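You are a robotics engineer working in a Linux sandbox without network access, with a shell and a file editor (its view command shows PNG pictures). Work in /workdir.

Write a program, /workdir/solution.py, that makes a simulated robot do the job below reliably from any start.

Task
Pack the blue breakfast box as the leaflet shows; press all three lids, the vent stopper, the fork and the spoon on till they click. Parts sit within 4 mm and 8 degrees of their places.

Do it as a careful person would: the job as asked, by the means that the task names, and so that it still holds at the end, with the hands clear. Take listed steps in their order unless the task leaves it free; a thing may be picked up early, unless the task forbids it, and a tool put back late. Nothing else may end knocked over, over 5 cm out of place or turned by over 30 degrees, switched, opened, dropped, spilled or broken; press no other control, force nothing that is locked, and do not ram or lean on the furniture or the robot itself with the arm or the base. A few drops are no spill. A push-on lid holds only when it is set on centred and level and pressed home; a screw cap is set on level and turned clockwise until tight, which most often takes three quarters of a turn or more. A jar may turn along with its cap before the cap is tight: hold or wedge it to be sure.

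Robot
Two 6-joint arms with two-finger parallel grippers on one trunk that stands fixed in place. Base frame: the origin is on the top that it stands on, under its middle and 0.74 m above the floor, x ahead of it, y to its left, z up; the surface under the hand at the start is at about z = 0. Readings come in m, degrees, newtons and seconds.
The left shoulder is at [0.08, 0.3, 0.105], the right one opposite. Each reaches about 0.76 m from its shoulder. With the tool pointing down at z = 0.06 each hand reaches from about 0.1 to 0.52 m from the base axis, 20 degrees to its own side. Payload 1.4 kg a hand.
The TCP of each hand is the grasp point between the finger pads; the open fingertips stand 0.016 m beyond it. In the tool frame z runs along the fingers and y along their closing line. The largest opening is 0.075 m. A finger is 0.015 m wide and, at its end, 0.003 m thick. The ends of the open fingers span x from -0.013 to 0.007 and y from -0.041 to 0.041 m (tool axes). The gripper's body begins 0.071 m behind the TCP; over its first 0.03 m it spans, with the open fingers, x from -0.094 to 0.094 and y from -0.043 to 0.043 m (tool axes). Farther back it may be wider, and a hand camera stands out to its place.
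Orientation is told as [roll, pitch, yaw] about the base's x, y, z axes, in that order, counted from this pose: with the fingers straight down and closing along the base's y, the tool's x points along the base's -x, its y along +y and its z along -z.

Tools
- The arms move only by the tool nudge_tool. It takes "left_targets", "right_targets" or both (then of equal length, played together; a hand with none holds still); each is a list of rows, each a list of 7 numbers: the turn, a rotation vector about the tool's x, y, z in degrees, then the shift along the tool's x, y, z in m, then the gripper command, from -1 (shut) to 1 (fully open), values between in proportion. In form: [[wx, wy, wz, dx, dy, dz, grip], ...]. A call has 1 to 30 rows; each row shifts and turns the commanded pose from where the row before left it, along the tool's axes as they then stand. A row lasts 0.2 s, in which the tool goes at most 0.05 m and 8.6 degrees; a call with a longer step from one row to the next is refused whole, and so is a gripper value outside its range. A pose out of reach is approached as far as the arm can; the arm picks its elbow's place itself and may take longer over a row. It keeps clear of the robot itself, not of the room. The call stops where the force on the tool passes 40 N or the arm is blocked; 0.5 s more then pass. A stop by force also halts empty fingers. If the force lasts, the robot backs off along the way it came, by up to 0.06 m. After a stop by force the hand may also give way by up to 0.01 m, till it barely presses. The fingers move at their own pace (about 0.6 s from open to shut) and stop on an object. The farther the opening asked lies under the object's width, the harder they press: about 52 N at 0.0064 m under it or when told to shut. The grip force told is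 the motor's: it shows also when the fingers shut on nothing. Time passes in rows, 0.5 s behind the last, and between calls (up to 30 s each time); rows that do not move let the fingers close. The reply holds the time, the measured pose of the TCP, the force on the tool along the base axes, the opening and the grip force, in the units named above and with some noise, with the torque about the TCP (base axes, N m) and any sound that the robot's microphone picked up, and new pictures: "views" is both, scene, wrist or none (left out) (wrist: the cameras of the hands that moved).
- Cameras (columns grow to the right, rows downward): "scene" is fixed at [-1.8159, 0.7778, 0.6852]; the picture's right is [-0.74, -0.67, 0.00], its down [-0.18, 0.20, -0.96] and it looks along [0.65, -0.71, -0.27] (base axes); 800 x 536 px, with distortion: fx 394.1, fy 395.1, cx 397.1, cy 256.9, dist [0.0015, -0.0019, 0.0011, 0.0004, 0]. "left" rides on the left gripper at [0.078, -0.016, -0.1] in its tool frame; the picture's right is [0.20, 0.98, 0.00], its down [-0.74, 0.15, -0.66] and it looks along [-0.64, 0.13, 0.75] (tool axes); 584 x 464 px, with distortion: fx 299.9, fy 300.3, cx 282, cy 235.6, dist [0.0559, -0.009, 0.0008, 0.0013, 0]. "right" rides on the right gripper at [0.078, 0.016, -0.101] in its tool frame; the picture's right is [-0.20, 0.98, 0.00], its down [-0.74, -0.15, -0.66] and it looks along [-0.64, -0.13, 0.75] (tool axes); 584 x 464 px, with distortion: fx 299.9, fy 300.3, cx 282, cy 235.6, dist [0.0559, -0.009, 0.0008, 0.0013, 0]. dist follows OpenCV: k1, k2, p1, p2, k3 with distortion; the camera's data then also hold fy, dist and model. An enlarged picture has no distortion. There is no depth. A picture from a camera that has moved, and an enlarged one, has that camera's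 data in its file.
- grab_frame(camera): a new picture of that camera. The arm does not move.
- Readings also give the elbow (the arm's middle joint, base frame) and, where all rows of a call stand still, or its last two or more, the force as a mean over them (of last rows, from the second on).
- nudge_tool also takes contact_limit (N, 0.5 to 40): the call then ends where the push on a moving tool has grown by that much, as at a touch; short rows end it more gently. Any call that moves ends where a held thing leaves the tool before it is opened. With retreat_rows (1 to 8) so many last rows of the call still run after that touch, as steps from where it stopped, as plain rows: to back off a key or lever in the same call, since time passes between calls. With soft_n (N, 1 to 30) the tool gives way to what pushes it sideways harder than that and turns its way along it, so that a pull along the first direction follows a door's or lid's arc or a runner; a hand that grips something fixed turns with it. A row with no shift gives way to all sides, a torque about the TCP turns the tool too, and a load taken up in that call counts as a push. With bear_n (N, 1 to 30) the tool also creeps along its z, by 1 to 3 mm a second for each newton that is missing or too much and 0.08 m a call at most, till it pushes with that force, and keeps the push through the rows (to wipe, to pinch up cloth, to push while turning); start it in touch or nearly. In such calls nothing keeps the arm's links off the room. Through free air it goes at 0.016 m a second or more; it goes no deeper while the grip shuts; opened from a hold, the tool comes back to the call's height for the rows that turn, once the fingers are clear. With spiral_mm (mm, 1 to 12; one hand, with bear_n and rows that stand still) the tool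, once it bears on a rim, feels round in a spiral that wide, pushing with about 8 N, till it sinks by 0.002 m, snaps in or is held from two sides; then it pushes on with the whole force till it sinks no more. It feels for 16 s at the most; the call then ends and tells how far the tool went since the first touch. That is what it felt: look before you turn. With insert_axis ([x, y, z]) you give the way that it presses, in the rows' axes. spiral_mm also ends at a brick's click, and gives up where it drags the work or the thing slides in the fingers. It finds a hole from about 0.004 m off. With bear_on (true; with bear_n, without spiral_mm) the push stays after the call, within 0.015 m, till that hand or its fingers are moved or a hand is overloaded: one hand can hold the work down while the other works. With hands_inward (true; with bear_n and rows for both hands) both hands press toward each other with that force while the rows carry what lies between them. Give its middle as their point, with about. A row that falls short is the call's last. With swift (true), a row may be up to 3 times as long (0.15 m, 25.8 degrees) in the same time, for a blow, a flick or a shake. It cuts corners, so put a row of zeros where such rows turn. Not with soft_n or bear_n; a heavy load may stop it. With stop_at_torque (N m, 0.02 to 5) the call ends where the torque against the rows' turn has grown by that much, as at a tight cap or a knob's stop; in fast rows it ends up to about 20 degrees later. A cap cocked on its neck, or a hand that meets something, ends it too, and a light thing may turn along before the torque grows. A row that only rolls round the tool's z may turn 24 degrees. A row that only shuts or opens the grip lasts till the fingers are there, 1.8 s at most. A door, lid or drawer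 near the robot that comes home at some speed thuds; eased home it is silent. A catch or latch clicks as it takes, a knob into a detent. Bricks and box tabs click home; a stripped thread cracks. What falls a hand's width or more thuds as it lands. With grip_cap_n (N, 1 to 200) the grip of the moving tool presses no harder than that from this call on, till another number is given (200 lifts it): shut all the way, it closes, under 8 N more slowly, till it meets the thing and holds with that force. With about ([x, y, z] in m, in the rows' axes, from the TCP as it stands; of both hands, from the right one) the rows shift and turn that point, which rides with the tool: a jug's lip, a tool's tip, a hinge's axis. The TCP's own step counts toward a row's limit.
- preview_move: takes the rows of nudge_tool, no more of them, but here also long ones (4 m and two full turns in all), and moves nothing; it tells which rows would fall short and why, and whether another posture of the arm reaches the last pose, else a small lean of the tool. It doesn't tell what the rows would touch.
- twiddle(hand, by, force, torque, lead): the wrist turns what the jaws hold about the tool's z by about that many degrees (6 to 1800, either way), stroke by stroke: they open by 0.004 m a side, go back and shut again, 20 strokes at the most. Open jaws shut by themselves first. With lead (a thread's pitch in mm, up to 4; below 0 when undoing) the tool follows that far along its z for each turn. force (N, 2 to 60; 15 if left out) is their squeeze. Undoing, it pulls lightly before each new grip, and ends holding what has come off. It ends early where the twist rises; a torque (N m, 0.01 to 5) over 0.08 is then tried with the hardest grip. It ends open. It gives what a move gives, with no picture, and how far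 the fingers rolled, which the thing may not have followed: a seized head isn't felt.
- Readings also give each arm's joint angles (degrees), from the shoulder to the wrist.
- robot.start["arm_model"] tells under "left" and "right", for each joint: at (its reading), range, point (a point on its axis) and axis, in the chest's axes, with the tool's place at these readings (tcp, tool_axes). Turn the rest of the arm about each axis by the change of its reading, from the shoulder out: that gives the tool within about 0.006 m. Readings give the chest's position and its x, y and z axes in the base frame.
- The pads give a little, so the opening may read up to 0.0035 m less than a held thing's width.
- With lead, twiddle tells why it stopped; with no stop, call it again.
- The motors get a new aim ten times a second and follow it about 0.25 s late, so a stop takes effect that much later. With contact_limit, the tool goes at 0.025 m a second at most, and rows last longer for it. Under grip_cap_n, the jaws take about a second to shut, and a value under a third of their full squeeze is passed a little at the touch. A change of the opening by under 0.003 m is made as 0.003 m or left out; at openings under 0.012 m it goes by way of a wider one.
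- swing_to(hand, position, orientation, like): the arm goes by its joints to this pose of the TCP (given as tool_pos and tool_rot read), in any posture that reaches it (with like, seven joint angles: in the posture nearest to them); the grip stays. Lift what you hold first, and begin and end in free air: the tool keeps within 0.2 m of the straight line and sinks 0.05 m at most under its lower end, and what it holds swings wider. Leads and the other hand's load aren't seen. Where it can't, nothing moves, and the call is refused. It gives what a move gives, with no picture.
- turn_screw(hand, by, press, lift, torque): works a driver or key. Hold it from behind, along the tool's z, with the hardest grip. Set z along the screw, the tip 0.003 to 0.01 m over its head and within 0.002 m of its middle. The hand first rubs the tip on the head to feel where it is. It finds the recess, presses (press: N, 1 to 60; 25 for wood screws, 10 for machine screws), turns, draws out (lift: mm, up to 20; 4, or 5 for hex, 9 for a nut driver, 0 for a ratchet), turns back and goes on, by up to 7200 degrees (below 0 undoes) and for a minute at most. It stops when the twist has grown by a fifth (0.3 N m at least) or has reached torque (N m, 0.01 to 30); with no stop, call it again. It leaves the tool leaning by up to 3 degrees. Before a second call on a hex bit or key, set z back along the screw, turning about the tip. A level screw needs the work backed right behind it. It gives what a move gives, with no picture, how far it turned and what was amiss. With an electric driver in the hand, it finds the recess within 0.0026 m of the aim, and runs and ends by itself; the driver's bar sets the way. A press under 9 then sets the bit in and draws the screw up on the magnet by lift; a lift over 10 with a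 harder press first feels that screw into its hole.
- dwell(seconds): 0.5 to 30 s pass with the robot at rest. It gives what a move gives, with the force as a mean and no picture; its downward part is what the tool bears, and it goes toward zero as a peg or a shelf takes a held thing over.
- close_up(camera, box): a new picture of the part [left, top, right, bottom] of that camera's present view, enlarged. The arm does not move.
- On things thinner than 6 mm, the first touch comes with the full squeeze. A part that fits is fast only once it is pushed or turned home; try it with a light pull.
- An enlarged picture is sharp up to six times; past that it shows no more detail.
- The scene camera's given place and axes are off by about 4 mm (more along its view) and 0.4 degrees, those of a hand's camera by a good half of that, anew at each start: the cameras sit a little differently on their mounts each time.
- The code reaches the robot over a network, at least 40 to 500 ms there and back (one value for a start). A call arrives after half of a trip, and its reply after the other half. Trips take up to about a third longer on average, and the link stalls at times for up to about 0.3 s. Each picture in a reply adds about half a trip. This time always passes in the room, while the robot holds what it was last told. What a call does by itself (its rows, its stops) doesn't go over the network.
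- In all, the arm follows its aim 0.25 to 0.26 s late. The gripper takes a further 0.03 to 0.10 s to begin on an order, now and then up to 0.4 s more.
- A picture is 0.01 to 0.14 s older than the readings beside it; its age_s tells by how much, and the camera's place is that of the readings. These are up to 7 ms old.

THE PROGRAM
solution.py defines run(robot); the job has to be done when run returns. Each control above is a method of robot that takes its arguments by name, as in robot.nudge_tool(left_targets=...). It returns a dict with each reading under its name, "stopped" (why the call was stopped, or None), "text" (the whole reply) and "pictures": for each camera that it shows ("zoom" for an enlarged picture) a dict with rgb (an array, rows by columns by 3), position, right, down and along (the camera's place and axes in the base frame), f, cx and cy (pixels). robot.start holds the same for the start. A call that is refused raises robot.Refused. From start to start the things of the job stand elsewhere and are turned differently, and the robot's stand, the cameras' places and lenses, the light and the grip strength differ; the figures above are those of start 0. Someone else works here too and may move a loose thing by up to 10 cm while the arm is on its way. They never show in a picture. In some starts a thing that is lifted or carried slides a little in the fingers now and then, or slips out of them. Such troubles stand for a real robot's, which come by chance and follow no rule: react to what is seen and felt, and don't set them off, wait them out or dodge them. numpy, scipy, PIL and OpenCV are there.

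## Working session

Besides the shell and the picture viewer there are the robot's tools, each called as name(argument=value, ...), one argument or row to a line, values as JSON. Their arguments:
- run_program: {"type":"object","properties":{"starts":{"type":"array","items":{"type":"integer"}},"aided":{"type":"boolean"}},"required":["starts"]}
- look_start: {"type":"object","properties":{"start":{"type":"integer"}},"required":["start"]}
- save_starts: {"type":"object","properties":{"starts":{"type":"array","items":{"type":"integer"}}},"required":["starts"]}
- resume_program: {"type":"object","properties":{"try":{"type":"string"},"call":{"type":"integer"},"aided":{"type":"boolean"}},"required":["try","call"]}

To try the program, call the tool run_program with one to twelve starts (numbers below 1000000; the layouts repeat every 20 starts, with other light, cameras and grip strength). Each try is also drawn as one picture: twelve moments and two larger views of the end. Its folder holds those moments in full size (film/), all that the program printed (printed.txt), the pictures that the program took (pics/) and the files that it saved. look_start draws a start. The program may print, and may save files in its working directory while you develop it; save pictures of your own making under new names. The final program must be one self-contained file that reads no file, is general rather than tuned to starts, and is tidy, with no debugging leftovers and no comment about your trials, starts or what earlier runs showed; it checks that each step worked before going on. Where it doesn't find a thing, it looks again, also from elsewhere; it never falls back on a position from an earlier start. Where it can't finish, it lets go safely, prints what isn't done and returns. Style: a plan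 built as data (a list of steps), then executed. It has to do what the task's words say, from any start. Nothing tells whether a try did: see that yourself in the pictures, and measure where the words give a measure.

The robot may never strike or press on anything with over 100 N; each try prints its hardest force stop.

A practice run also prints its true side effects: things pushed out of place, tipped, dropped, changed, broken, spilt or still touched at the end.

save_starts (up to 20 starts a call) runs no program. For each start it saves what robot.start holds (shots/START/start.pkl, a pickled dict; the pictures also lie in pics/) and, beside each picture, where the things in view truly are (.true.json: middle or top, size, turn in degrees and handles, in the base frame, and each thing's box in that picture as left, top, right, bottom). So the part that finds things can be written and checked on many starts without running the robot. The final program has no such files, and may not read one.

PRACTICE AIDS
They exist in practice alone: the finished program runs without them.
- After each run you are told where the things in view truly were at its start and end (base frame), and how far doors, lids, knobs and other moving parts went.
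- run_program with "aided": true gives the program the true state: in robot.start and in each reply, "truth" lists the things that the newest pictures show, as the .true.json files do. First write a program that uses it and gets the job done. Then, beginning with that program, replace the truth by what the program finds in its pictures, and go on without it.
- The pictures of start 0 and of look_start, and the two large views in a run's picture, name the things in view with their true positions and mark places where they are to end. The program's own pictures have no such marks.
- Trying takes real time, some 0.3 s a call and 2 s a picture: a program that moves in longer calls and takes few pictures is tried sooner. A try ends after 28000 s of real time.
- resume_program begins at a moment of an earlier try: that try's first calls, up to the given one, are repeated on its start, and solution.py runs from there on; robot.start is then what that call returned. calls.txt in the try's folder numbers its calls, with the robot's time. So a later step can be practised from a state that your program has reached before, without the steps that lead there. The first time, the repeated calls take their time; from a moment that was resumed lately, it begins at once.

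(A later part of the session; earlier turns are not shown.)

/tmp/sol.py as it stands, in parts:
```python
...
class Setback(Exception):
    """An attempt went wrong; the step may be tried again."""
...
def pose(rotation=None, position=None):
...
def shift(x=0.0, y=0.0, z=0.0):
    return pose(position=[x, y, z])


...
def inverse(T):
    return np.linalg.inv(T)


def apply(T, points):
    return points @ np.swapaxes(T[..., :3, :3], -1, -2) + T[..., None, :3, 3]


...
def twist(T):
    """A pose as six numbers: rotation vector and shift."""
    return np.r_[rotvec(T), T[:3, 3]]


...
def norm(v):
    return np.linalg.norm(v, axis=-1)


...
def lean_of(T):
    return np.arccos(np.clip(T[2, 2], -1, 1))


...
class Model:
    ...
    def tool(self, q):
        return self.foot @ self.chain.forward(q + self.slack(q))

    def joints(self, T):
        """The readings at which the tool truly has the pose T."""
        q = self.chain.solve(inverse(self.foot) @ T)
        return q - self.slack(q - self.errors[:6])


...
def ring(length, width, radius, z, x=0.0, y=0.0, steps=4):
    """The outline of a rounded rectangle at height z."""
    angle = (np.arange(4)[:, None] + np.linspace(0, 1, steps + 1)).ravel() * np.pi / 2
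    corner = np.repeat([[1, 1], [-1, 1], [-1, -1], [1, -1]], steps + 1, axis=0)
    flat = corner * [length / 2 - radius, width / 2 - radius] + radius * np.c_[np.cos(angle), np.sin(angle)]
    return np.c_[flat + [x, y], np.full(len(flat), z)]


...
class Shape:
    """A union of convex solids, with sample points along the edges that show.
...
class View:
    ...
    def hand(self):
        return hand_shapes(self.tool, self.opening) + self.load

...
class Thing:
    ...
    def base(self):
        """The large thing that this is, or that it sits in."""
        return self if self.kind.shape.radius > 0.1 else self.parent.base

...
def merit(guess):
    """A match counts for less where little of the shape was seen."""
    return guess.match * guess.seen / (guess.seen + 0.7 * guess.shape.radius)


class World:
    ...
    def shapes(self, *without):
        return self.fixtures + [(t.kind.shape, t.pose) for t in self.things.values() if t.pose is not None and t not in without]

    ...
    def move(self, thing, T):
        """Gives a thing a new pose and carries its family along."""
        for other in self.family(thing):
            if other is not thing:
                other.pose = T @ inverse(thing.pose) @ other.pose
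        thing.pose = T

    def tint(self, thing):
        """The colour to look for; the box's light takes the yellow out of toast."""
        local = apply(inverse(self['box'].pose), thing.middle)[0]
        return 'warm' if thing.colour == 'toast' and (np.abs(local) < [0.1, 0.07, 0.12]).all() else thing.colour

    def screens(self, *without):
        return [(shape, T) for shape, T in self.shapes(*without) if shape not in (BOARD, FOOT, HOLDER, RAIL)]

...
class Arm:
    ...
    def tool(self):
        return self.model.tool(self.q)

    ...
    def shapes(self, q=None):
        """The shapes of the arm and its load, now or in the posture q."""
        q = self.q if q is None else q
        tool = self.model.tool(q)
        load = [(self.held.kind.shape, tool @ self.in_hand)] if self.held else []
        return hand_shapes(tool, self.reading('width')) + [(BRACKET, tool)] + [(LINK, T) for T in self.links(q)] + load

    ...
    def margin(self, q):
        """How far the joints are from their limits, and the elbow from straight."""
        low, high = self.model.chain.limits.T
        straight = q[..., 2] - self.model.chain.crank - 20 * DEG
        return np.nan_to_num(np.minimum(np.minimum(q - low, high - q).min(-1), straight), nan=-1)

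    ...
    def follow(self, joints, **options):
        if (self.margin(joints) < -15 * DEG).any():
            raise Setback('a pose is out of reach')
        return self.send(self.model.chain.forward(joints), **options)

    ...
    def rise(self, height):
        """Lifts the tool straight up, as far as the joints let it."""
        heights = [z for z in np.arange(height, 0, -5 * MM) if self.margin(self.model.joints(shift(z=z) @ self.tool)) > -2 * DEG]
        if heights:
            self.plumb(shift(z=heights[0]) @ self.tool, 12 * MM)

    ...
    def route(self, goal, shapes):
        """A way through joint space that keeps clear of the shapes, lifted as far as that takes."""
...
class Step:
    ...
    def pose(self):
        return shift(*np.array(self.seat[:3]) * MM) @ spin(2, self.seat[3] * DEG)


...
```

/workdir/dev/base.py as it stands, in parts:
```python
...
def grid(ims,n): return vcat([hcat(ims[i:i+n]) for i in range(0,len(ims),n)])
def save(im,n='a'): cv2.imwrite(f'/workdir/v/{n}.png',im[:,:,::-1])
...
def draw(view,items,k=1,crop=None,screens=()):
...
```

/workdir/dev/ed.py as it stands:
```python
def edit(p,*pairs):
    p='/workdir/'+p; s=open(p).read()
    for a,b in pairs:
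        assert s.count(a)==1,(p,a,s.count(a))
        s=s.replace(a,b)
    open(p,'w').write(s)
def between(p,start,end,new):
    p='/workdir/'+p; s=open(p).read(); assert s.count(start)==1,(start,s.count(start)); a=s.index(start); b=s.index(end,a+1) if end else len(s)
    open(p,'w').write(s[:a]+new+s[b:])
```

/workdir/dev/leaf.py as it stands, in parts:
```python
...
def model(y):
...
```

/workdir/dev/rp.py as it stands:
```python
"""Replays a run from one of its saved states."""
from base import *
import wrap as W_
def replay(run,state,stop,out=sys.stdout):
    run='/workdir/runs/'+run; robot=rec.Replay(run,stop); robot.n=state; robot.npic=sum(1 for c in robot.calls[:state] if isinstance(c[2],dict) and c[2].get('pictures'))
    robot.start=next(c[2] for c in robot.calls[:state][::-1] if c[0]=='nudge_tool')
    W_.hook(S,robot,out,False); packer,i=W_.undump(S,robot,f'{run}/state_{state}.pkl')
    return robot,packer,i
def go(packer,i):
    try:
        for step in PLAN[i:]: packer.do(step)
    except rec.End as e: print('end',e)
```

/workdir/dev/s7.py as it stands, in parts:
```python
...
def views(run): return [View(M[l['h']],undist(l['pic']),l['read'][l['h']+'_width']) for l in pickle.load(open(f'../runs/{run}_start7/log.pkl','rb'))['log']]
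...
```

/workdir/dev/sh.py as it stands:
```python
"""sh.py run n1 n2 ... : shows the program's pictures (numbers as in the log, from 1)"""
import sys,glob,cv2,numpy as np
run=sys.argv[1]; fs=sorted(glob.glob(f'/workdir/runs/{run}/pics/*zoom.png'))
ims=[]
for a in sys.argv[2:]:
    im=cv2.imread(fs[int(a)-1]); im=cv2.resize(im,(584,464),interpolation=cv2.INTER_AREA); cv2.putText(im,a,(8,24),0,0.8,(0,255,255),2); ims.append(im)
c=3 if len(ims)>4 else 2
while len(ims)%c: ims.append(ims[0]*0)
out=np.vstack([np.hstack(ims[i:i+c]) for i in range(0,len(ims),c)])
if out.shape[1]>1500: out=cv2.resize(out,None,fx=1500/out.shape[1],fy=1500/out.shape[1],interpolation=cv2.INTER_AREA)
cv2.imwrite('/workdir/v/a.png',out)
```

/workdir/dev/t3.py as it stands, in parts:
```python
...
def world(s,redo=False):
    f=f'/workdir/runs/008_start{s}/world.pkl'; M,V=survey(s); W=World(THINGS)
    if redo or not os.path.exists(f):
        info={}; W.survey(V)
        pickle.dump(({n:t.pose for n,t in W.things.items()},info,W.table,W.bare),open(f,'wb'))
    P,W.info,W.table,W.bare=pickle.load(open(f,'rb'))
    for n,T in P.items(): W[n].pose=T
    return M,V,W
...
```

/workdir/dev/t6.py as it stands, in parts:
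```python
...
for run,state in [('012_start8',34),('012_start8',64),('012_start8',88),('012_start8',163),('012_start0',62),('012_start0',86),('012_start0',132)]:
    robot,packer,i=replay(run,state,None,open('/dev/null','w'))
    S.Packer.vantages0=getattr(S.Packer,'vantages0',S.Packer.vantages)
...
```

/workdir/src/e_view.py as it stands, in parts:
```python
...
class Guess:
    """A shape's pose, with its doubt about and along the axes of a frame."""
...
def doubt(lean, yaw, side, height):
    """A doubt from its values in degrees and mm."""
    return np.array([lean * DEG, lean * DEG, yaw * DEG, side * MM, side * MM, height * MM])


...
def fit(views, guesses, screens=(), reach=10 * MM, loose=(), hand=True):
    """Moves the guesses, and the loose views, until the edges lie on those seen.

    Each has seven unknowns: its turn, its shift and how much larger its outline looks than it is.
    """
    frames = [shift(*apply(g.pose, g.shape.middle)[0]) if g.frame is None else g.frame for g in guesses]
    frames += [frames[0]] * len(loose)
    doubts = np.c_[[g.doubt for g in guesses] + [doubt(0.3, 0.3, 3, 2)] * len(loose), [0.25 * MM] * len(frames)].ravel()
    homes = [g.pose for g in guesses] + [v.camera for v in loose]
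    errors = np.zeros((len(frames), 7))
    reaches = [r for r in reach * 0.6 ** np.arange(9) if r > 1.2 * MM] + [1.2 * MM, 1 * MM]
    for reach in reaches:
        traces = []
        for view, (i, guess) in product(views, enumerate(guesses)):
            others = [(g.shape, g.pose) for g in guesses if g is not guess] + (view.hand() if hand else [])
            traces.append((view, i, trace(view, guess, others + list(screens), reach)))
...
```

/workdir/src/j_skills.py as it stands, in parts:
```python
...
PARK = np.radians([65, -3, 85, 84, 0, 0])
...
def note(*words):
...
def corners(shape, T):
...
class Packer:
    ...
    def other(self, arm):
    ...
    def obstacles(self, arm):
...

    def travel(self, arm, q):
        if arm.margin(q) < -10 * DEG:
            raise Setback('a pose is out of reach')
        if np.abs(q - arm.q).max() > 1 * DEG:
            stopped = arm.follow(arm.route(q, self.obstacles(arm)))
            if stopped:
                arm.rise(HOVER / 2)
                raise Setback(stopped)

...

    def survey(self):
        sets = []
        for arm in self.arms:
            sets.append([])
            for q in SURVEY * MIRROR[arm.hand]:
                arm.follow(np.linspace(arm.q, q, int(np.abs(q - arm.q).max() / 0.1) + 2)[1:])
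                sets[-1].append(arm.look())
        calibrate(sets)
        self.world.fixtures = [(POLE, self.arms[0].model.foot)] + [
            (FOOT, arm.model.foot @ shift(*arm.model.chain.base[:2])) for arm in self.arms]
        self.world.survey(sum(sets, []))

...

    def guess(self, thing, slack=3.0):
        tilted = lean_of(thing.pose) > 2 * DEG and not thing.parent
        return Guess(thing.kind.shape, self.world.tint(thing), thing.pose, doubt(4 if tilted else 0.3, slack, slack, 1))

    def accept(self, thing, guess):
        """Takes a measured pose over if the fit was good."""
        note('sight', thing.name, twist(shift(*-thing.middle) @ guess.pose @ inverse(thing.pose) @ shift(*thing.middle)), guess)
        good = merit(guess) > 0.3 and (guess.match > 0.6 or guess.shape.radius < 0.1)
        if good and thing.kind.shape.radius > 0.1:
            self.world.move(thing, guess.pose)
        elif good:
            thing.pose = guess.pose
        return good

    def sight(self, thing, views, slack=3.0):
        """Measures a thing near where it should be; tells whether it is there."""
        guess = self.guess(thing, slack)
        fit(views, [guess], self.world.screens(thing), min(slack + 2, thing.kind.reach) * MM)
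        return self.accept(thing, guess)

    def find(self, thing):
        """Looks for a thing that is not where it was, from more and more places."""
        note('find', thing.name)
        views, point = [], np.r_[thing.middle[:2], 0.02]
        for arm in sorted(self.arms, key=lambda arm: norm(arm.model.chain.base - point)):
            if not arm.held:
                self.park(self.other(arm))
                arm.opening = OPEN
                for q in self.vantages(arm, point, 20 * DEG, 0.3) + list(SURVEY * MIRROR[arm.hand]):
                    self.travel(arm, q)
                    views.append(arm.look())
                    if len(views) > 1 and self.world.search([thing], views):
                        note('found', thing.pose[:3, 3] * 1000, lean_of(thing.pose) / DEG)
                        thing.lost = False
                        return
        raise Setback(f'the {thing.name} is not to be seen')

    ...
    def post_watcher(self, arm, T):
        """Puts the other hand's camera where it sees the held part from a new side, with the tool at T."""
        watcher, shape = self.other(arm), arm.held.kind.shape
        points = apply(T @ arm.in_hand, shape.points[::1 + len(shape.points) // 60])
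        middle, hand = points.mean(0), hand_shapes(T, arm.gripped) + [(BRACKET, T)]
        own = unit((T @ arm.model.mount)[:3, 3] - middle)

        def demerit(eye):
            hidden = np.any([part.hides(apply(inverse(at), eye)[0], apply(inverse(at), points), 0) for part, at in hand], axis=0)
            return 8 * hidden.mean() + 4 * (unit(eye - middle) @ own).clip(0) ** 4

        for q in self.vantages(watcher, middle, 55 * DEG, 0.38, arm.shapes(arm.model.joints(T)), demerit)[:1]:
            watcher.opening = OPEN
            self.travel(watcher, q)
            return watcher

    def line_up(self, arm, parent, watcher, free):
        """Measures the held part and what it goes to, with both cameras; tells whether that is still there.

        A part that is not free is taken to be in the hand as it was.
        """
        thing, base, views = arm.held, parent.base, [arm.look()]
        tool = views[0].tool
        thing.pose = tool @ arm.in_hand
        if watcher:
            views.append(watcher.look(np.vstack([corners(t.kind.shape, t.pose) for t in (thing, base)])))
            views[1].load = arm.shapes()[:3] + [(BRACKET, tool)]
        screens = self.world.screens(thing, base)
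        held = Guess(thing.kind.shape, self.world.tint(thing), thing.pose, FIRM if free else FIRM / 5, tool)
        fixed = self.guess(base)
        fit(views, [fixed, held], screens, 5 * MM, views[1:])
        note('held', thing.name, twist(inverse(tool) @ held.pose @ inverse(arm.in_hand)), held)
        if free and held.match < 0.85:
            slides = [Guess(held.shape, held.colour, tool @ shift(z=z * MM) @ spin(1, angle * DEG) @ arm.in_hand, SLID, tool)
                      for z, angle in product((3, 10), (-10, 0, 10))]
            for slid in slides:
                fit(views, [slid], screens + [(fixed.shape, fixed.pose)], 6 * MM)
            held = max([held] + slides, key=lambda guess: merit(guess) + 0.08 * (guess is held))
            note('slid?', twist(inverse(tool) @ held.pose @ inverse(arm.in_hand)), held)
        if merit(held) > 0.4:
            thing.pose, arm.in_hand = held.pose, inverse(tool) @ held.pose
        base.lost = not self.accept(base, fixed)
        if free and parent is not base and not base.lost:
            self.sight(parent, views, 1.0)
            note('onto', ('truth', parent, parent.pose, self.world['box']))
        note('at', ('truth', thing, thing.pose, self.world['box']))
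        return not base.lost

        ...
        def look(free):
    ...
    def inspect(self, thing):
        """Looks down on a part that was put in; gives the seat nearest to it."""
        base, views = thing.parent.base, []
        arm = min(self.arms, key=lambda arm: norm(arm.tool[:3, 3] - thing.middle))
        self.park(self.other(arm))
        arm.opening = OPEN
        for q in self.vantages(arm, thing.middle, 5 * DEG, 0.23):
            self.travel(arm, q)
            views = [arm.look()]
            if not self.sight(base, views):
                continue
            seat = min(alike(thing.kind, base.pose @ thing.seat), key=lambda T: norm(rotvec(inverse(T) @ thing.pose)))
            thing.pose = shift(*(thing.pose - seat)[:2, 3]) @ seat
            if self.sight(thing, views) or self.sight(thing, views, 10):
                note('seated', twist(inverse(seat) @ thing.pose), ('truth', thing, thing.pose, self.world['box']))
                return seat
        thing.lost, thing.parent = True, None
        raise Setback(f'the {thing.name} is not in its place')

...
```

```bash
cd /workdir; ./lg 013_start0 0 175 150 | grep -v '^ \.' | grep -v 'sight box' | tail -n +14 | head -90
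```

```text
#63/25 seated [0 0 -0.1 -0.7 0.1 0] est(21.4 0.1 26.8 -0.1) true(21.2 -0.4 27 0 t0)
#63/25 STEP short divider
#63/25 carry short divider right 1.67 False 10
#67/26 sight short divider [-0.1 0 -0.4 -0.5 -0.3 0] m0.88 s186
#69/27 sight short divider [-0.1 0 0.5 -2.5 2.1 0.4] m0.79 s217
#71/27 down 1.57 [0.1 0.1 0 0.6 -0.1 -1.5]
#78/29 held short divider [-0.1 0.2 -0.3 0.4 0.1 0.5] m0.95 s248
#78/29 at est(59.4 1.2 93.7 0.8) true(59.3 1.2 93 0 t0)
#82/31 held short divider [0 -0.2 -0.1 0.1 0 -0.1] m0.95 s249
#82/31 at est(57.5 0.1 85.7 -0.1) true(57.4 0 85 -1 t0)
#87/33 held short divider [0 0 0 0 0 0] m0.88 s22
#87/33 at est(58 0.3 27.4 0.2) true(58.4 0.1 27 -1 t0)
#87/33 down 0.679 0.61 0.579
#92/34 sight short divider [0 0 -0.1 0.4 -0.1 0] m1.00 s63
#92/34 seated [0 0 -0.1 -0.8 0.4 0] est(57.9 0.8 26.8 -0.1) true(58.4 0.1 27 0 t0)
#92/34 STEP red pot
#92/34 carry red pot left 2.63 False 10
#96/35 sight red pot [0 0 0.1 1.4 -1.3 0] m1.00 s157
#98/36 sight red pot [0 0 0.2 0.4 0.1 -0.2] m0.96 s188
#100/36 down -0.557 [0 -0.1 0 -0.1 0.2 0.6]
#107/38 held red pot [0.1 -0.3 0 0.8 0 3.6] m0.96 s335
#107/38 at est(58.2 -30.9 89.4 0) true(58.4 -32.1 89 0 t1)
#111/40 held red pot [0 0.1 0 -0.1 0 0.1] m0.94 s117
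#111/40 at est(56.6 -30.9 28.6 0) true(57.4 -32.3 29 0 t0)
#115/42 held red pot [0 0.2 0 0 0 0.1] m0.96 s65
#115/42 at est(57.6 -30.3 22.4 0) true(57.2 -31.3 23 0 t0)
#115/42 down 0.44 0.539 0.537
#120/43 sight red pot [0 0 0 -1.3 -0.9 0] m0.99 s95
#120/43 seated [0 0 0 -1.2 0 0] est(58.6 -31.5 21.9 0) true(58.4 -32.1 22 0 t0)
#120/43 STEP green pot
#120/43 carry green pot right 2.18 False 10
#123/44 sight green pot [0 0 0 0.8 1 -0.2] m1.00 s157
#125/45 sight green pot [0 0 0.3 -0.8 1.1 -0.2] m1.00 s160
#127/45 down -0.738 [0.3 0 0.2 0.3 -0.2 0.7]
#135/47 held green pot [-0.1 0 0.1 1.3 0 -1] m0.94 s314
#135/47 at est(60 28.3 90.8 0) true(60.1 27.5 90 0 t0)
#139/49 held green pot [0 -0.2 0 0 0 0.1] m0.86 s166
#139/49 at est(58 29.8 30.9 0) true(57.9 29.3 31 0 t0)
#144/51 held green pot [0 0.2 0 -0.1 0 0] m0.92 s105
#144/51 at est(57.6 31.7 22.2 0) true(57.6 31.3 22 0 t0)
#144/51 down 1.27 0.306 0.299
#150/52 sight green pot [0 0 0 -0.4 0.4 0.1] m1.00 s103
#150/52 seated [0 0 0 -0.2 1 0.1] est(57.3 31.2 22 0) true(57.6 31.3 22 0 t0)
#150/52 STEP red pot lid
#150/52 carry red pot lid left 2.72 False 10
#153/53 sight red pot lid [0 0 -0.1 1.4 0.1 0.3] m1.00 s237
#155/54 sight red pot lid [0 0 0.2 0.2 -0.2 -0.1] m1.00 s221
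#157/54 down -0.127 [0.1 0.2 -0.2 0.1 0.1 0.1]
#164/56 held red pot lid [-0.1 0.8 0 -1 -0.1 0.4] m0.55 s248
#164/56 slid? [-0.1 0.8 0 -1 -0.1 0.4] m0.55 s248
#164/56 at est(59.7 -29.4 75.6 0) true(60.2 -30.9 75 0 t0)
#165/56 setback the box is not where it was
#165/56 find box
#170/58 found [301.6 -44.1 0.2] 0.0187
#174/60 held red pot lid [0 0.6 0 0.3 -0.2 -0.7] m0.53 s267
#174/60 slid? [0 0.6 0 0.3 -0.2 -0.7] m0.53 s267
#174/60 at est(-70.9 51.3 110.7 0) true(-66 53.4 111 0 t1)
#174/60 setback the box is not where it was
#174/60 find box
```

```bash
cd /workdir; ./lg 013_start0 160 190 170 | head -40; ./py sh.py 013_start0 55 56 59 60; ./lg 013_start8 150 243 150 | grep -v '^ \.' | cut -c1-130 | head -80
```

```text
 .160 l n6 [292 379.3 88.6] F [-0 -0 -2] w47.3 g52 
 .161 l n16 [265.3 -100.3 96.1] F [-4 9 -3] w47.3 g52 
 .162 r n23 [139.8 -235.8 238.7] F [1 0 1] w75 g0 
#164/56 held red pot lid [-0.1 0.8 0 -1 -0.1 0.4] m0.55 s248
#164/56 slid? [-0.1 0.8 0 -1 -0.1 0.4] m0.55 s248
#164/56 sight box [0.3 0.1 0.3 2.5 0.9 0.9] m0.49 s645
#164/56 at est(59.7 -29.4 75.6 0) true(60.2 -30.9 75 0 t0)
 .165 l n2 [265 -100.2 112.5] F [-4 7 -3] w47.3 g52 
#165/56 setback the box is not where it was
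#165/56 find box
 .166 l n25 [168.7 532.8 219.7] F [2 3 3] w47.3 g52 
 .167 r n11 [227.7 -51 211.9] F [-1 -3 -3] w75 g0 
 .169 r n23 [274 -27 229.1] F [-3 -2 -5] w75 g0 
#170/58 found [301.6 -44.1 0.2] 0.0187
 .171 l n25 [364.1 20.5 127.8] F [-6 8 -4] w47.3 g52 {'left hand out of reach, approached as far as the arm can': 'row 22 (row 22: the arm would meet the other arm; short
 .172 r n18 [140.6 -235.4 239.1] F [-0 1 1] w75 g0 
#174/60 held red pot lid [0 0.6 0 0.3 -0.2 -0.7] m0.53 s267
#174/60 slid? [0 0.6 0 0.3 -0.2 -0.7] m0.53 s267
#174/60 sight box [-0.2 0.1 -1.6 -3.5 1.1 -0.2] m0.38 s461
#174/60 at est(-70.9 51.3 110.7 0) true(-66 53.4 111 0 t1)
#174/60 setback the box is not where it was
#174/60 find box
 .175 l n21 [156.1 522 200.1] F [1 -1 1] w47.3 g52 
 .176 r n11 [226.8 -52.6 210.8] F [-0 -2 -1] w75 g0 
 .178 r n23 [273.9 -25.9 229.9] F [-1 -2 -2] w75 g0 
#179/62 found [301.9 -44.3 0.3] 0.0145
 .180 l n25 [363.5 20.5 125 ] F [-2 4 -2] w47.3 g52 {'left hand out of reach, approached as far as the arm can': 'row 22 (row 22: the arm would meet the other arm; short 
 .181 r n18 [140.1 -235.1 238.8] F [0 1 3] w75 g0 
#183/64 held red pot lid [-0.1 -1.8 0 0 0.1 1] m0.49 s276
#183/64 slid? [-0.1 -1.8 0 0 0.1 1] m0.49 s276
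#183/64 sight box [-0.2 -0.1 -1 -2.3 5.3 0.7] m0.49 s454
#183/64 at est(-71.2 51 106.9 0) true(-66.7 51.2 108 0 t1)
#183/64 setback the box is not where it was
#183/64 find box
 .184 l n21 [157.2 523.7 206.7] F [1 2 2] w47.3 g52 
 .185 r n11 [228.3 -52.2 209.4] F [0 -4 -3] w75 g0 
 .187 r n23 [274.2 -26.8 229.9] F [2 4 3] w75 g0 
#188/66 found [299.6 -55.6 4.2] 0.127
 .189 l n25 [370.9 14.9 134.8] F [5 7 2] w47.3 g52 {'left hand out of reach, approached as far as the arm can': 'row 22 (row 22: the arm would meet the other arm; short b
 .190 r n18 [139 -234.8 238 ] F [1 2 -1] w75 g0 
#153/52 sight box [0 0 -0.5 -0.2 0.1 -0.7] m1.00 s498
#153/52 sight green pot [0 0 0 -0.5 0 0] m1.00 s105
#153/52 seated [0 0 0 -0.4 0.7 0] est(57.8 31.3 21.9 0) true(57.5 31.1 22 0 t0)
#153/52 STEP red pot lid
#153/52 carry red pot lid right 1.63 False 8.05
#157/53 sight red pot lid [0.2 -0.1 -0.3 -0.1 1.4 0.2] m0.95 s229
#159/54 sight red pot lid [0 0 0.1 -1 0.5 0.4] m0.96 s223
#161/54 down -0.625 [0.1 0.1 -0.1 -1 0.6 0.5]
#168/56 held red pot lid [0 0 0 0 -0.1 0.4] m0.96 s271
#168/56 sight box [0.3 0.5 0 2.1 3.9 -1.3] m0.87 s977
#168/56 sight red pot [0 0 0 0.2 0.1 0.6] m0.90 s98
#168/56 onto est(58 -31.4 22.5 0) true(58 -32.1 22 0 t0)
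#168/56 at est(60.8 -35.2 78.6 0) true(61.4 -35.8 79 0 t1)
#172/58 held red pot lid [0.2 -0.5 0 0.4 0.2 -0.2] m0.95 s246
#172/58 sight box [0 0.2 -0.1 -0.4 -0.5 -1.5] m0.90 s1026
#172/58 sight red pot [0 0 0 0 -0.1 0] m0.50 s25
#172/58 onto est(58 -31.4 22.5 0) true(58 -32.1 22 0 t0)
#172/58 at est(58.2 -31 56.6 0) true(58.9 -31 57 0 t0)
#177/60 held red pot lid [0 0.1 0 -0.1 0 0] m0.86 s129
#177/60 sight box [0 0 0 0 0.5 -0.4] m0.89 s934
#177/60 at est(58.9 -32 38.7 0) true(59 -32 39 0 t1)
#177/60 down 1.14 0.998 1
#178/60 press 10 [0.1 0.1 -0.2 0.6 0.1 0.4]
#179/60 press 15 [0.3 0 -0.3 0.9 0.4 0.8]
#180/60 press 20 [0.4 0.1 -0.3 0.8 0.2 1.2]
#181/60 press 25 [0.5 0.2 -0.3 0.7 0.1 1.7]
#182/60 press 30 [0.3 0 -0.2 0.9 -0.4 2.7]
#183/60 pressed True [0.5 0.4 -0.5 1.3 0.2 0.4]
#188/61 sight box [0 0 0.3 -2.8 -1 0.1] m1.00 s393
#188/61 sight red pot lid [0 0 0.1 0.8 -0.1 0.8] m1.00 s301
#188/61 seated [0 0 0.1 1.4 0 0.8] est(58 -31.9 37.9 0) true(57.9 -31.1 37 0 t0)
#188/61 STEP green pot lid
#188/61 carry green pot lid left 3.95 False 20
#192/62 sight green pot lid [-0.1 0 0 0 -2.2 0.7] m0.98 s229
#194/63 sight green pot lid [-0.1 -0.1 -0.3 0.3 0.3 -0.1] m0.98 s209
#196/63 down 0122 [0.2 0.1 0.3 0 0 0]
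#204/65 held green pot lid [0.1 -0.3 0 -0.4 0 0.4] m0.90 s262
#204/65 sight box [0 -0.2 0 5.4 2.7 1.8] m0.79 s646
#204/65 sight green pot [0 0 0 0.2 0.3 0.4] m0.38 s92
#204/65 onto est(57.5 31.4 22.3 0) true(57.4 32.1 22 0 t0)
#204/65 at est(62.5 26.4 78.2 0) true(55.5 31 75 0 t1)
#209/67 held green pot lid [-0.1 -0.4 0 0.7 -0.1 -1.1] m0.95 s262
#209/67 sight box [0 0.1 0.4 -0.3 0.5 -0.4] m0.71 s672
#209/67 sight green pot [0 0 0 -0.4 -0.1 -0.3] m0.30 s47
#209/67 onto est(57.5 31.4 22.3 0) true(57.5 31.1 22 0 t0)
#209/67 at est(56.6 31.2 64.4 0) true(50.1 35.5 61 0 t0)
#214/69 held green pot lid [0 -0.5 0 0.1 0 -0.1] m0.95 s257
#214/69 sight box [0.1 0.1 -0.1 0.1 0.3 -0.8] m0.76 s660
#214/69 at est(58.3 30.2 66 0) true(50.1 35.5 62 0 t1)
#214/69 down 1.48 28.4 28.4
#217/71 held green pot lid [0 -0.3 0 0 0 0.1] m0.92 s260
#217/71 sight box [0 0 0.2 0.5 0.1 0.3] m0.82 s659
#217/71 sight green pot [0 0 0 -0.2 0 0.1] m0.43 s91
#217/71 onto est(57.5 31.3 22.4 0) true(57.5 31.1 22 0 t0)
#217/71 at est(58.8 30.1 75.6 0) true(50.1 35.5 71 0 t1)
#222/73 held green pot lid [-0.1 -0.4 0 0 0 0] m0.93 s260
#222/73 sight box [-0.2 0 0.5 1.8 0.9 0.7] m0.64 s667
#222/73 sight green pot [0 0 0 0 0.1 0] m0.06 s14
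#222/73 onto est(57.5 31.3 22.4 0) true(58 31.1 22 0 t0)
#222/73 at est(59.2 28.7 58.5 0) true(50.7 34.6 54 0 t1)
#226/75 held green pot lid [0 -0.2 0 0.1 0 0] m0.94 s261
#226/75 sight box [-0.1 0.2 -0.3 -0.9 -0.6 -0.2] m0.62 s676
#226/75 at est(58.5 29.3 57.2 0) true(50.7 34.6 54 0 t1)
#226/75 down 2.19 19.6 19.6
#229/77 held green pot lid [0.1 0 0 0 0 0.1] m0.92 s261
#229/77 sight box [0.1 0.2 0.1 0.3 0.5 -0.4] m0.70 s659
#229/77 sight green pot [0 0 0 -0.2 0.2 -0.7] m0.40 s91
#229/77 onto est(57.4 31.1 21.7 0) true(58 31.1 22 0 t0)
#229/77 at est(59.2 29.6 76.5 0) true(50.6 35.6 73 0 t1)
#234/79 held green pot lid [-0.1 -0.8 0 0.3 0 -0.3] m0.95 s262
#234/79 sight box [0 0.1 0 0.5 -0.3 -0.1] m0.70 s661
#234/79 sight green pot [0 0 0 0.1 0.2 -0.2] m0.31 s53
#234/79 onto est(57.4 31.1 21.7 0) true(58 31.1 22 0 t0)
#234/79 at est(56.7 30.1 65.6 0) true(48.6 36.5 62 0 t1)
#240/81 held green pot lid [0 -0.3 0 0.3 0 0.2] m0.29 s264
#240/81 sight box [0 0.1 0.1 -1 1.3 0.5] m0.64 s670
#240/81 at est(57.8 31.9 58.6 0) true(48.5 37.5 56 0 t17)
#240/81 down 0.992 21.7 21.6
#243/83 held green pot lid [0 -4.1 0 -1.6 0.7 -2.3] m0.41 s238
#243/83 slid? [-0.8 -17.4 0.1 3.2 0 0.2] m0.91 s272
```

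View /workdir/v/a.png

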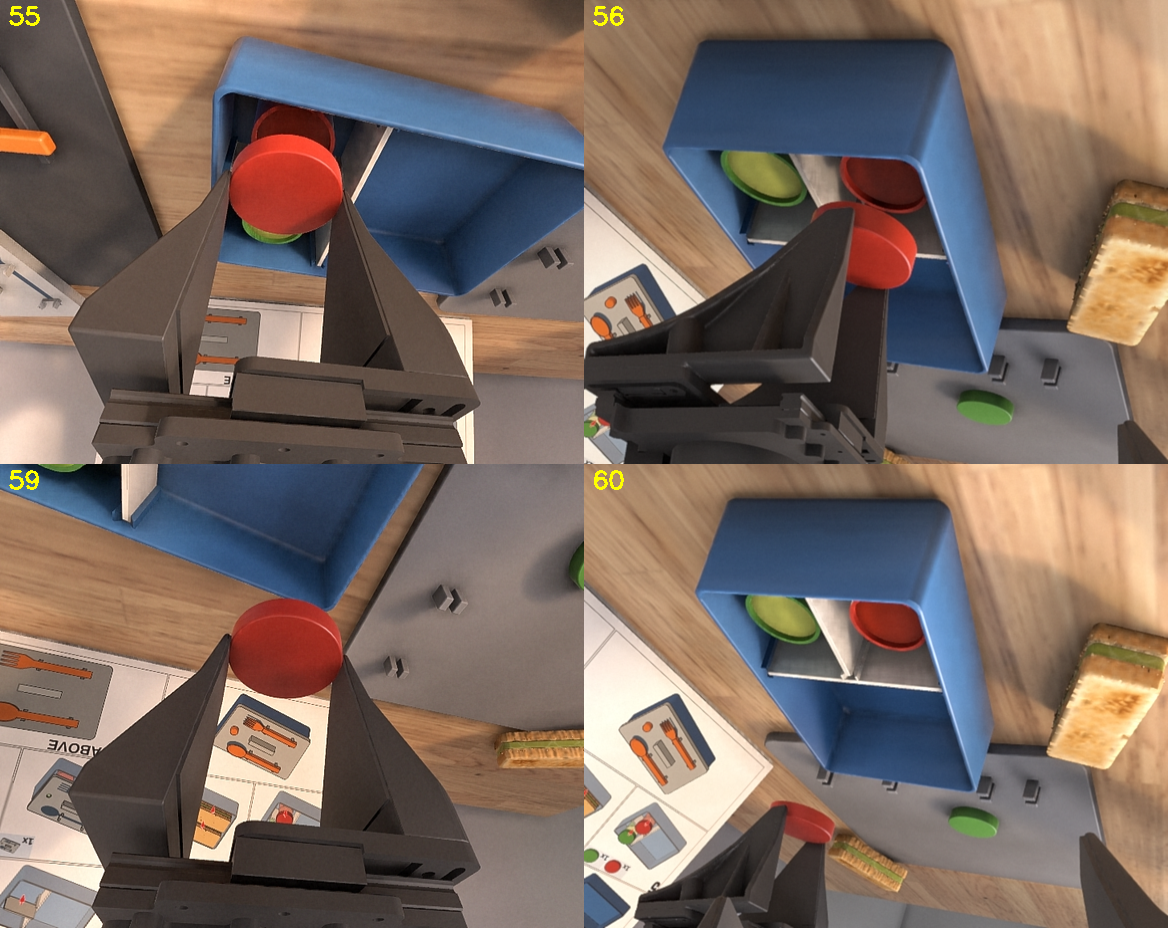

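```bash
cd /workdir; cat > dev/ov.py <<'EOF'
"""ov.py run state pic... : overlays the things before (top) and after (bottom) the line_up/sight calls ending at these picture numbers"""
from rp import *
run,state=sys.argv[1],int(sys.argv[2]); pics=[int(a) for a in sys.argv[3:]]
robot,packer,i=replay(run,state,None,open('/tmp/ov.log','w'))
fit0=S.fit; ims=[]; last={}
def fit_(views,guesses,screens=(),reach=0.01,loose=(),hand=True):
    if robot.npic in pics:
        a=[draw(v,[(g.shape,g.pose) for g in guesses],1,None,v.hand()) for v in views]
    fit0(views,guesses,screens,reach,loose,hand)
    if robot.npic in pics:
        b=[draw(v,[(g.shape,g.pose) for g in guesses],1,None,v.hand()) for v in views]
        print(robot.npic,len(views),'reach',reach,[('%.2f'%g.match,int(g.seen*1000)) for g in guesses])
        if (robot.npic not in last) or len(guesses)>1: last[robot.npic]=[cv2.resize(x,(700,556),interpolation=cv2.INTER_AREA) for x in a+b]
    if robot.npic>max(pics): raise rec.End('')
S.fit=fit_
go(packer,i)
save(grid(sum(last.values(),[]),2))
EOF
ls runs/013_start8 | grep state | tr '\n' ' '; ./py ov.py 013_start8 188 65
```

```text
state_124.pkl state_153.pkl state_188.pkl state_34.pkl state_64.pkl state_95.pkl 65 2 reach 0.005 [('0.79', 645), ('0.90', 262)]
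65 2 reach 0.003 [('0.38', 91)]
end 
```

View /workdir/v/a.png

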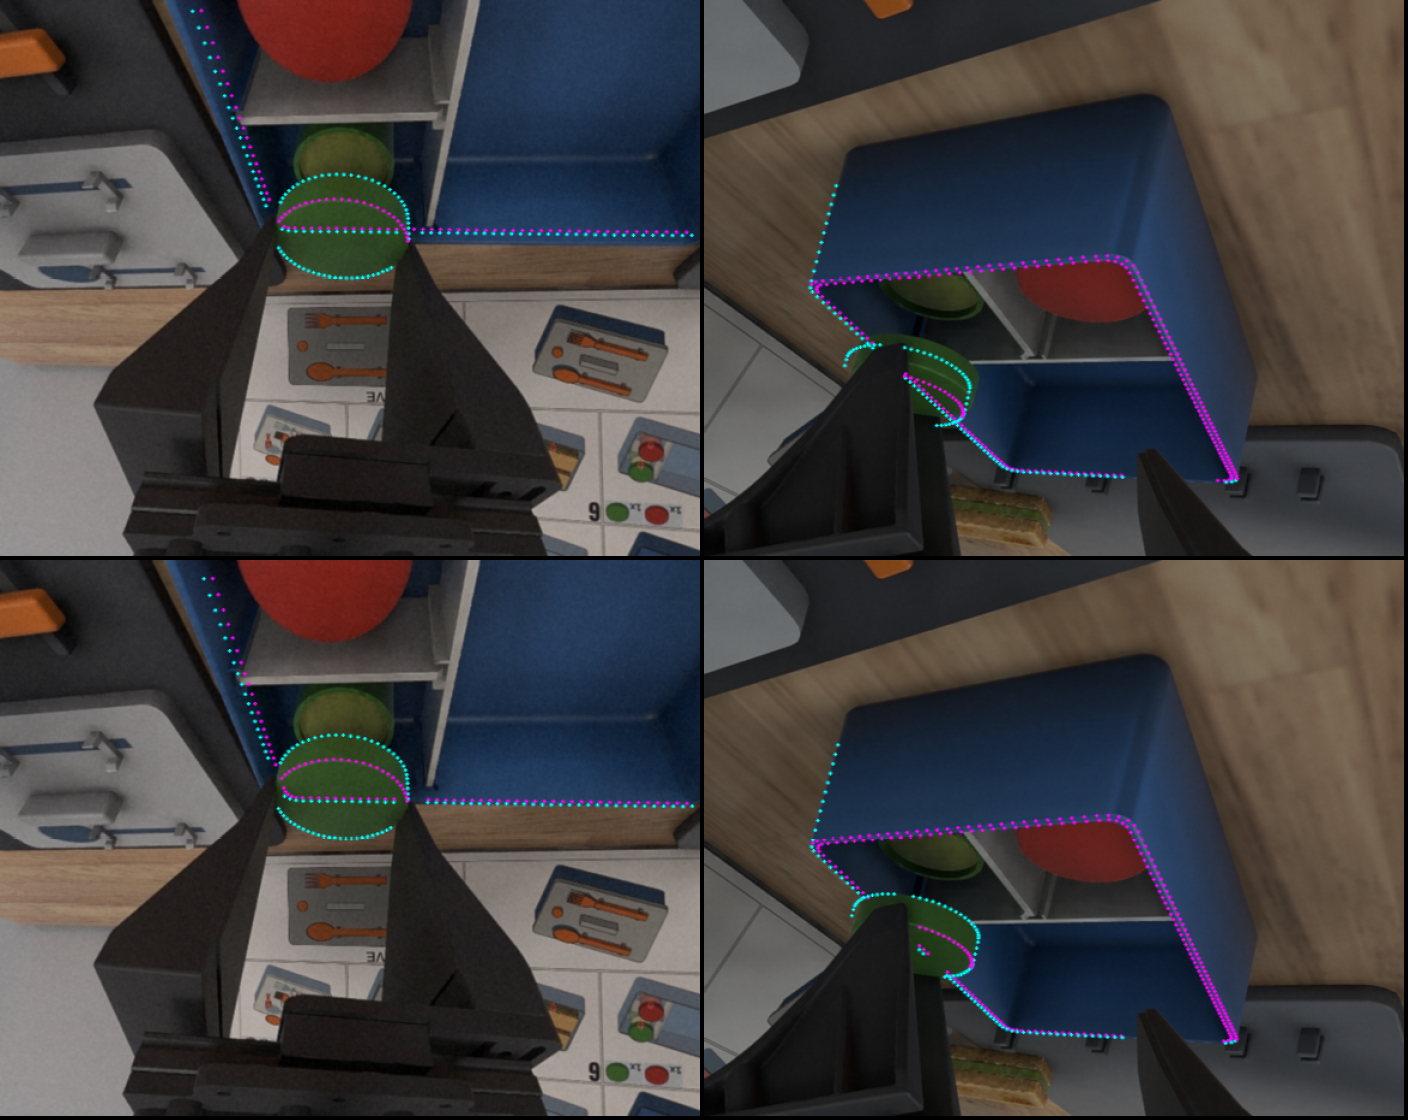

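```bash
cd /workdir; cat > dev/e1.py <<'EOF'
from ed import *
edit('src/e_view.py',("[doubt(0.3, 0.3, 3, 2)]","[doubt(0.6, 0.6, 6, 4)]"))
between('src/j_skills.py','    def travel(self','    def survey(self','''    def travel(self, arm, q, alone=True):
        """Moves an arm to a posture, as a rule after parking the other one."""
        if arm.margin(q) < -10 * DEG:
            raise Setback('a pose is out of reach')
        if alone:
            self.park(self.other(arm))
        if np.abs(q - arm.q).max() > 1 * DEG:
            stopped = arm.follow(arm.route(q, self.obstacles(arm)))
            if stopped:
                arm.rise(HOVER / 2)
                raise Setback(stopped)
        if alone and norm(arm.tool[:3, 3] - arm.model.tool(q)[:3, 3]) > 25 * MM:
            raise Setback('the arm fell short')

    def park(self, arm):
        if np.abs(PARK * MIRROR[arm.hand] - arm.q).max() > 5 * DEG:
            self.travel(arm, PARK * MIRROR[arm.hand], alone=False)

''')
between('src/j_skills.py','    def guess(self','    def find(self','''    def guess(self, thing, slack=3.0):
        tilted = lean_of(thing.pose) > 2 * DEG and not thing.parent
        return Guess(thing.kind.shape, self.world.tint(thing), thing.pose, doubt(4 if tilted else 0.3, slack, slack, 1))

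    def accept(self, thing, guess):
        """Takes a measured pose over if the fit was good."""
        note('sight', thing.name, twist(shift(*-thing.middle) @ guess.pose @ inverse(thing.pose) @ shift(*thing.middle)), guess)
        good = merit(guess) > 0.3 and (guess.match > 0.6 or guess.shape.radius < 0.1)
        if good and thing.kind.shape.radius > 0.1:
            self.world.move(thing, guess.pose)
        elif good:
            thing.pose = guess.pose
        return good

    def sight(self, thing, views, slacks=(3, 10)):
        """Measures a thing near where it should be, farther out if it fits badly there; tells whether it is there."""
        guesses = []
        for slack in slacks:
            if not guesses or guesses[-1].match < 0.92:
                guesses.append(self.guess(thing, slack))
                fit(views, guesses[-1:], self.world.screens(thing), min(slack + 2, thing.kind.reach) * MM)
        return self.accept(thing, max(guesses, key=lambda guess: merit(guess) + 0.03 * (guess is guesses[0])))

''')
edit('src/j_skills.py',("""                self.park(self.other(arm))
                arm.opening = OPEN
                for q""","""                arm.opening = OPEN
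                for q"""),("""        self.park(self.other(arm))
        arm.opening = OPEN
        self.travel(arm, arm.model.joints(shift(z=HOVER)""","""        arm.opening = OPEN
        self.travel(arm, arm.model.joints(shift(z=HOVER)"""),
("self.travel(watcher, q)","self.travel(watcher, q, alone=False)"),
("self.sight(parent, views, 1.0)","self.sight(parent, views, [1])"),
("if self.sight(thing, views) or self.sight(thing, views, 10):","if self.sight(thing, views):"),
("""        if watcher:
            views.append(watcher.look(np.vstack([corners(t.kind.shape, t.pose) for t in (thing, base)])))
            views[1].load = arm.shapes()[:3] + [(BRACKET, tool)]
        screens""","""        self.sight(base, views)
        if watcher:
            view = watcher.look(np.vstack([corners(t.kind.shape, t.pose) for t in (thing, base)]))
            view.load = arm.shapes()[:3] + [(BRACKET, tool)]
            anchor, before = self.guess(base, 0.1), view.camera
            fit([view], [anchor], self.world.screens(base), 15 * MM, [view])
            note('watcher', twist(shift(*-base.middle) @ view.camera @ inverse(before) @ shift(*base.middle)), anchor)
            views += [view] * bool(anchor.match > 0.6)
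        screens"""),
("fit(views, [fixed, held], screens, 5 * MM, views[1:])","fit(views, [fixed, held], screens, (5 if free else 3) * MM, views[1:])"))
EOF
./py e1.py; cat > dev/t7.py <<'EOF'
"""t7.py run call : redo the line_up whose first picture is this call, from logged state"""
from rp import *
EOF
ls runs/013_start0 | grep state | tr '\n' ' '
./py - <<'EOF'
from rp import *
for run,st,stop in (('013_start8',188,214),('013_start0',150,165)):
    robot,packer,i=replay(run,st,stop,open('/tmp/l','w')); go(packer,i)
    print(''.join(l for l in open('/tmp/l') if l[0]=='#'))
EOF
```

```text
state_120.pkl state_150.pkl state_34.pkl state_63.pkl state_92.pkl end 
#188/61 STEP green pot lid
#188/61 carry green pot lid left 3.95 False 20
#192/62 sight green pot lid [-0.1 -0.0 0.0 0.0 -2.2 0.7] m0.98 s229
#194/63 sight green pot lid [-0.1 -0.1 -0.3 0.3 0.3 -0.1] m0.98 s209
#196/63 down -0.0122 [0.2 0.1 0.3 0.0 -0.0 0.0]
#203/64 sight box [-0.2 -0.1 -0.2 7.0 -6.5 0.6] m0.97 s215
#204/65 watcher [-0.3 -0.1 0.0 8.2 -5.6 -0.0] m0.87 s442
#204/65 held green pot lid [-0.0 -0.8 0.0 -0.6 -0.0 0.9] m0.56 s267
#204/65 slid? [0.2 -1.1 -0.1 -4.0 0.3 5.4] m0.72 s278
#204/65 sight box [-0.2 -0.0 -0.0 -1.1 0.6 0.9] m0.91 s666
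#204/65 sight green pot [-0.0 -0.0 -0.0 0.7 0.9 0.1] m0.77 s91
#204/65 onto est(56.8 31.9 22.0 0.0) true(57.4 32.1 22.0 0 t0)
#204/65 at est(55.3 30.7 74.5 0.0) true(55.5 31.0 75.0 0 t1)
#208/66 sight box [-0.0 -0.0 0.0 -1.3 1.6 -0.1] m1.00 s221
#209/67 watcher [-0.5 -0.1 0.0 5.9 -3.3 0.5] m0.82 s446
#209/67 held green pot lid [-0.1 -0.5 0.0 2.3 0.1 -2.6] m0.95 s271
#209/67 sight box [0.1 -0.1 -0.0 -1.0 0.2 0.4] m0.84 s666
#209/67 sight green pot [0.0 0.0 -0.0 -0.1 -0.1 -0.1] m0.75 s52
#209/67 onto est(56.9 31.9 21.9 0.0) true(57.5 31.1 22.0 0 t0)
#209/67 at est(49.5 36.3 60.9 0.0) true(50.1 35.5 61.0 0 t0)
#213/68 sight box [-0.1 -0.0 0.1 -1.1 -1.1 0.1] m0.99 s226
#214/69 watcher [-0.4 -0.2 0.1 4.0 -3.7 0.8] m0.77 s451
#214/69 held green pot lid [-0.0 -0.5 0.0 0.2 -0.0 -0.1] m0.96 s270
#214/69 sight box [0.1 -0.1 -0.0 -0.2 -0.1 -0.0] m0.84 s674
#214/69 at est(49.6 36.4 61.4 0.0) true(50.1 35.5 62.0 0 t1)
#214/69 down 8.63 24.2 24.2

end 
#150/52 STEP red pot lid
#150/52 carry red pot lid left 2.72 False 10
#153/53 sight red pot lid [0.0 -0.0 -0.1 1.4 0.1 0.3] m1.00 s237
#155/54 sight red pot lid [0.0 -0.0 0.2 0.2 -0.2 -0.1] m1.00 s221
#157/54 down -0.127 [0.1 0.2 -0.2 0.1 0.1 0.1]
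#163/55 sight box [0.3 -0.0 0.2 2.5 0.8 0.9] m0.86 s388
#164/56 watcher [0.6 -0.5 0.6 -5.4 10.1 4.7] m0.83 s282
#164/56 held red pot lid [-0.2 0.8 0.0 -1.1 -0.1 0.5] m0.97 s251
#164/56 sight box [-0.0 0.1 -0.1 -0.2 -0.1 0.3] m0.85 s668
#164/56 sight red pot [-0.0 -0.0 -0.0 -0.3 0.5 0.4] m0.93 s61
#164/56 onto est(58.2 -31.9 22.3 0.0) true(58.4 -32.1 22.0 0 t0)
#164/56 at est(60.4 -31.7 74.6 0.0) true(60.2 -30.9 75.0 0 t0)
```

```bash
cd /workdir; cat > dev/t7.py <<'EOF'
from rp import *
# collect watcher views with the box pose
got=[]
for run,sts in (('013_start8',(34,64,95,124,153,188)),('013_start0',(34,63,92,120,150))):
  for st in sts:
    robot,packer,i=replay(run,st,None,open('/dev/null','w'))
    fit0=fit
    def fit_(views,guesses,screens=(),reach=0.01,loose=(),hand=True):
        fit0(views,guesses,screens,reach,loose,hand)
        if len(guesses)==2 and loose: got.append((copy(views[1]),guesses[0].pose.copy(),list(screens)+[(guesses[1].shape,guesses[1].pose)])); raise rec.End('')
    S.fit=fit_
    try: packer.do(PLAN[i])
    except rec.End: pass
    S.fit=fit0
print(len(got))
def box(d,h,r=8):
    out=np.vstack([ring(191.2-2*d,123.2-2*d,max(r-d,1),0),ring(191.2-0.6*d,123.2-0.6*d,r-0.3*d,0.3*h),ring(191.2,123.2,r,h),ring(191.2,123.2,r,56)])
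    sh=Shape([s/MM for s in BOX.solids],outline=[out],loops=[ring(186.4,118.4,5.6,56)],spacing=4)
    return sh
ims=[]
for d,h in ((0.1,1),(2,2),(3,3),(4,4),(6,6),(3,10),(6,14)):
    sh=box(d,h); ms=[]
    for v,T,sc in got:
        v=copy(v); g=Guess(sh,'blue',T,doubt(0.05,0.05,0.05,0.05)); fit([v],[g],sc,6*MM,[v]); ms.append(g.match)
        if (d,h)==(3,3) and len(ims)<6: ims.append(draw(v,[(sh,g.pose)],600,apply(T,sh.corners),v.hand()))
    print(d,h,np.round(ms,2),np.mean(ms).round(3))
save(grid(ims,3))
EOF
./py t7.py
```

```text
11
0.1 1 [0.8 1.  0.4 0.5 0.7 0.5 0.9 0.8 0.4 1.  0.7] 0.702
2 2 [0.8 1.  0.7 0.5 0.9 0.8 0.9 0.9 0.6 1.  0.8] 0.817
3 3 [0.8 1.  0.7 0.7 0.9 0.9 1.  1.  0.8 1.  0.8] 0.868
4 4 [0.8 1.  0.7 0.7 0.9 0.9 0.9 1.  0.8 1.  0.8] 0.871
6 6 [0.9 1.  0.7 0.7 0.9 0.8 1.  1.  0.8 1.  0.8] 0.877
3 10 [1.  1.  0.7 0.8 0.9 0.8 1.  1.  0.8 1.  0.8] 0.888
6 14 [1.  1.  0.7 0.8 0.9 0.9 1.  1.  0.8 1.  0.8] 0.898
```

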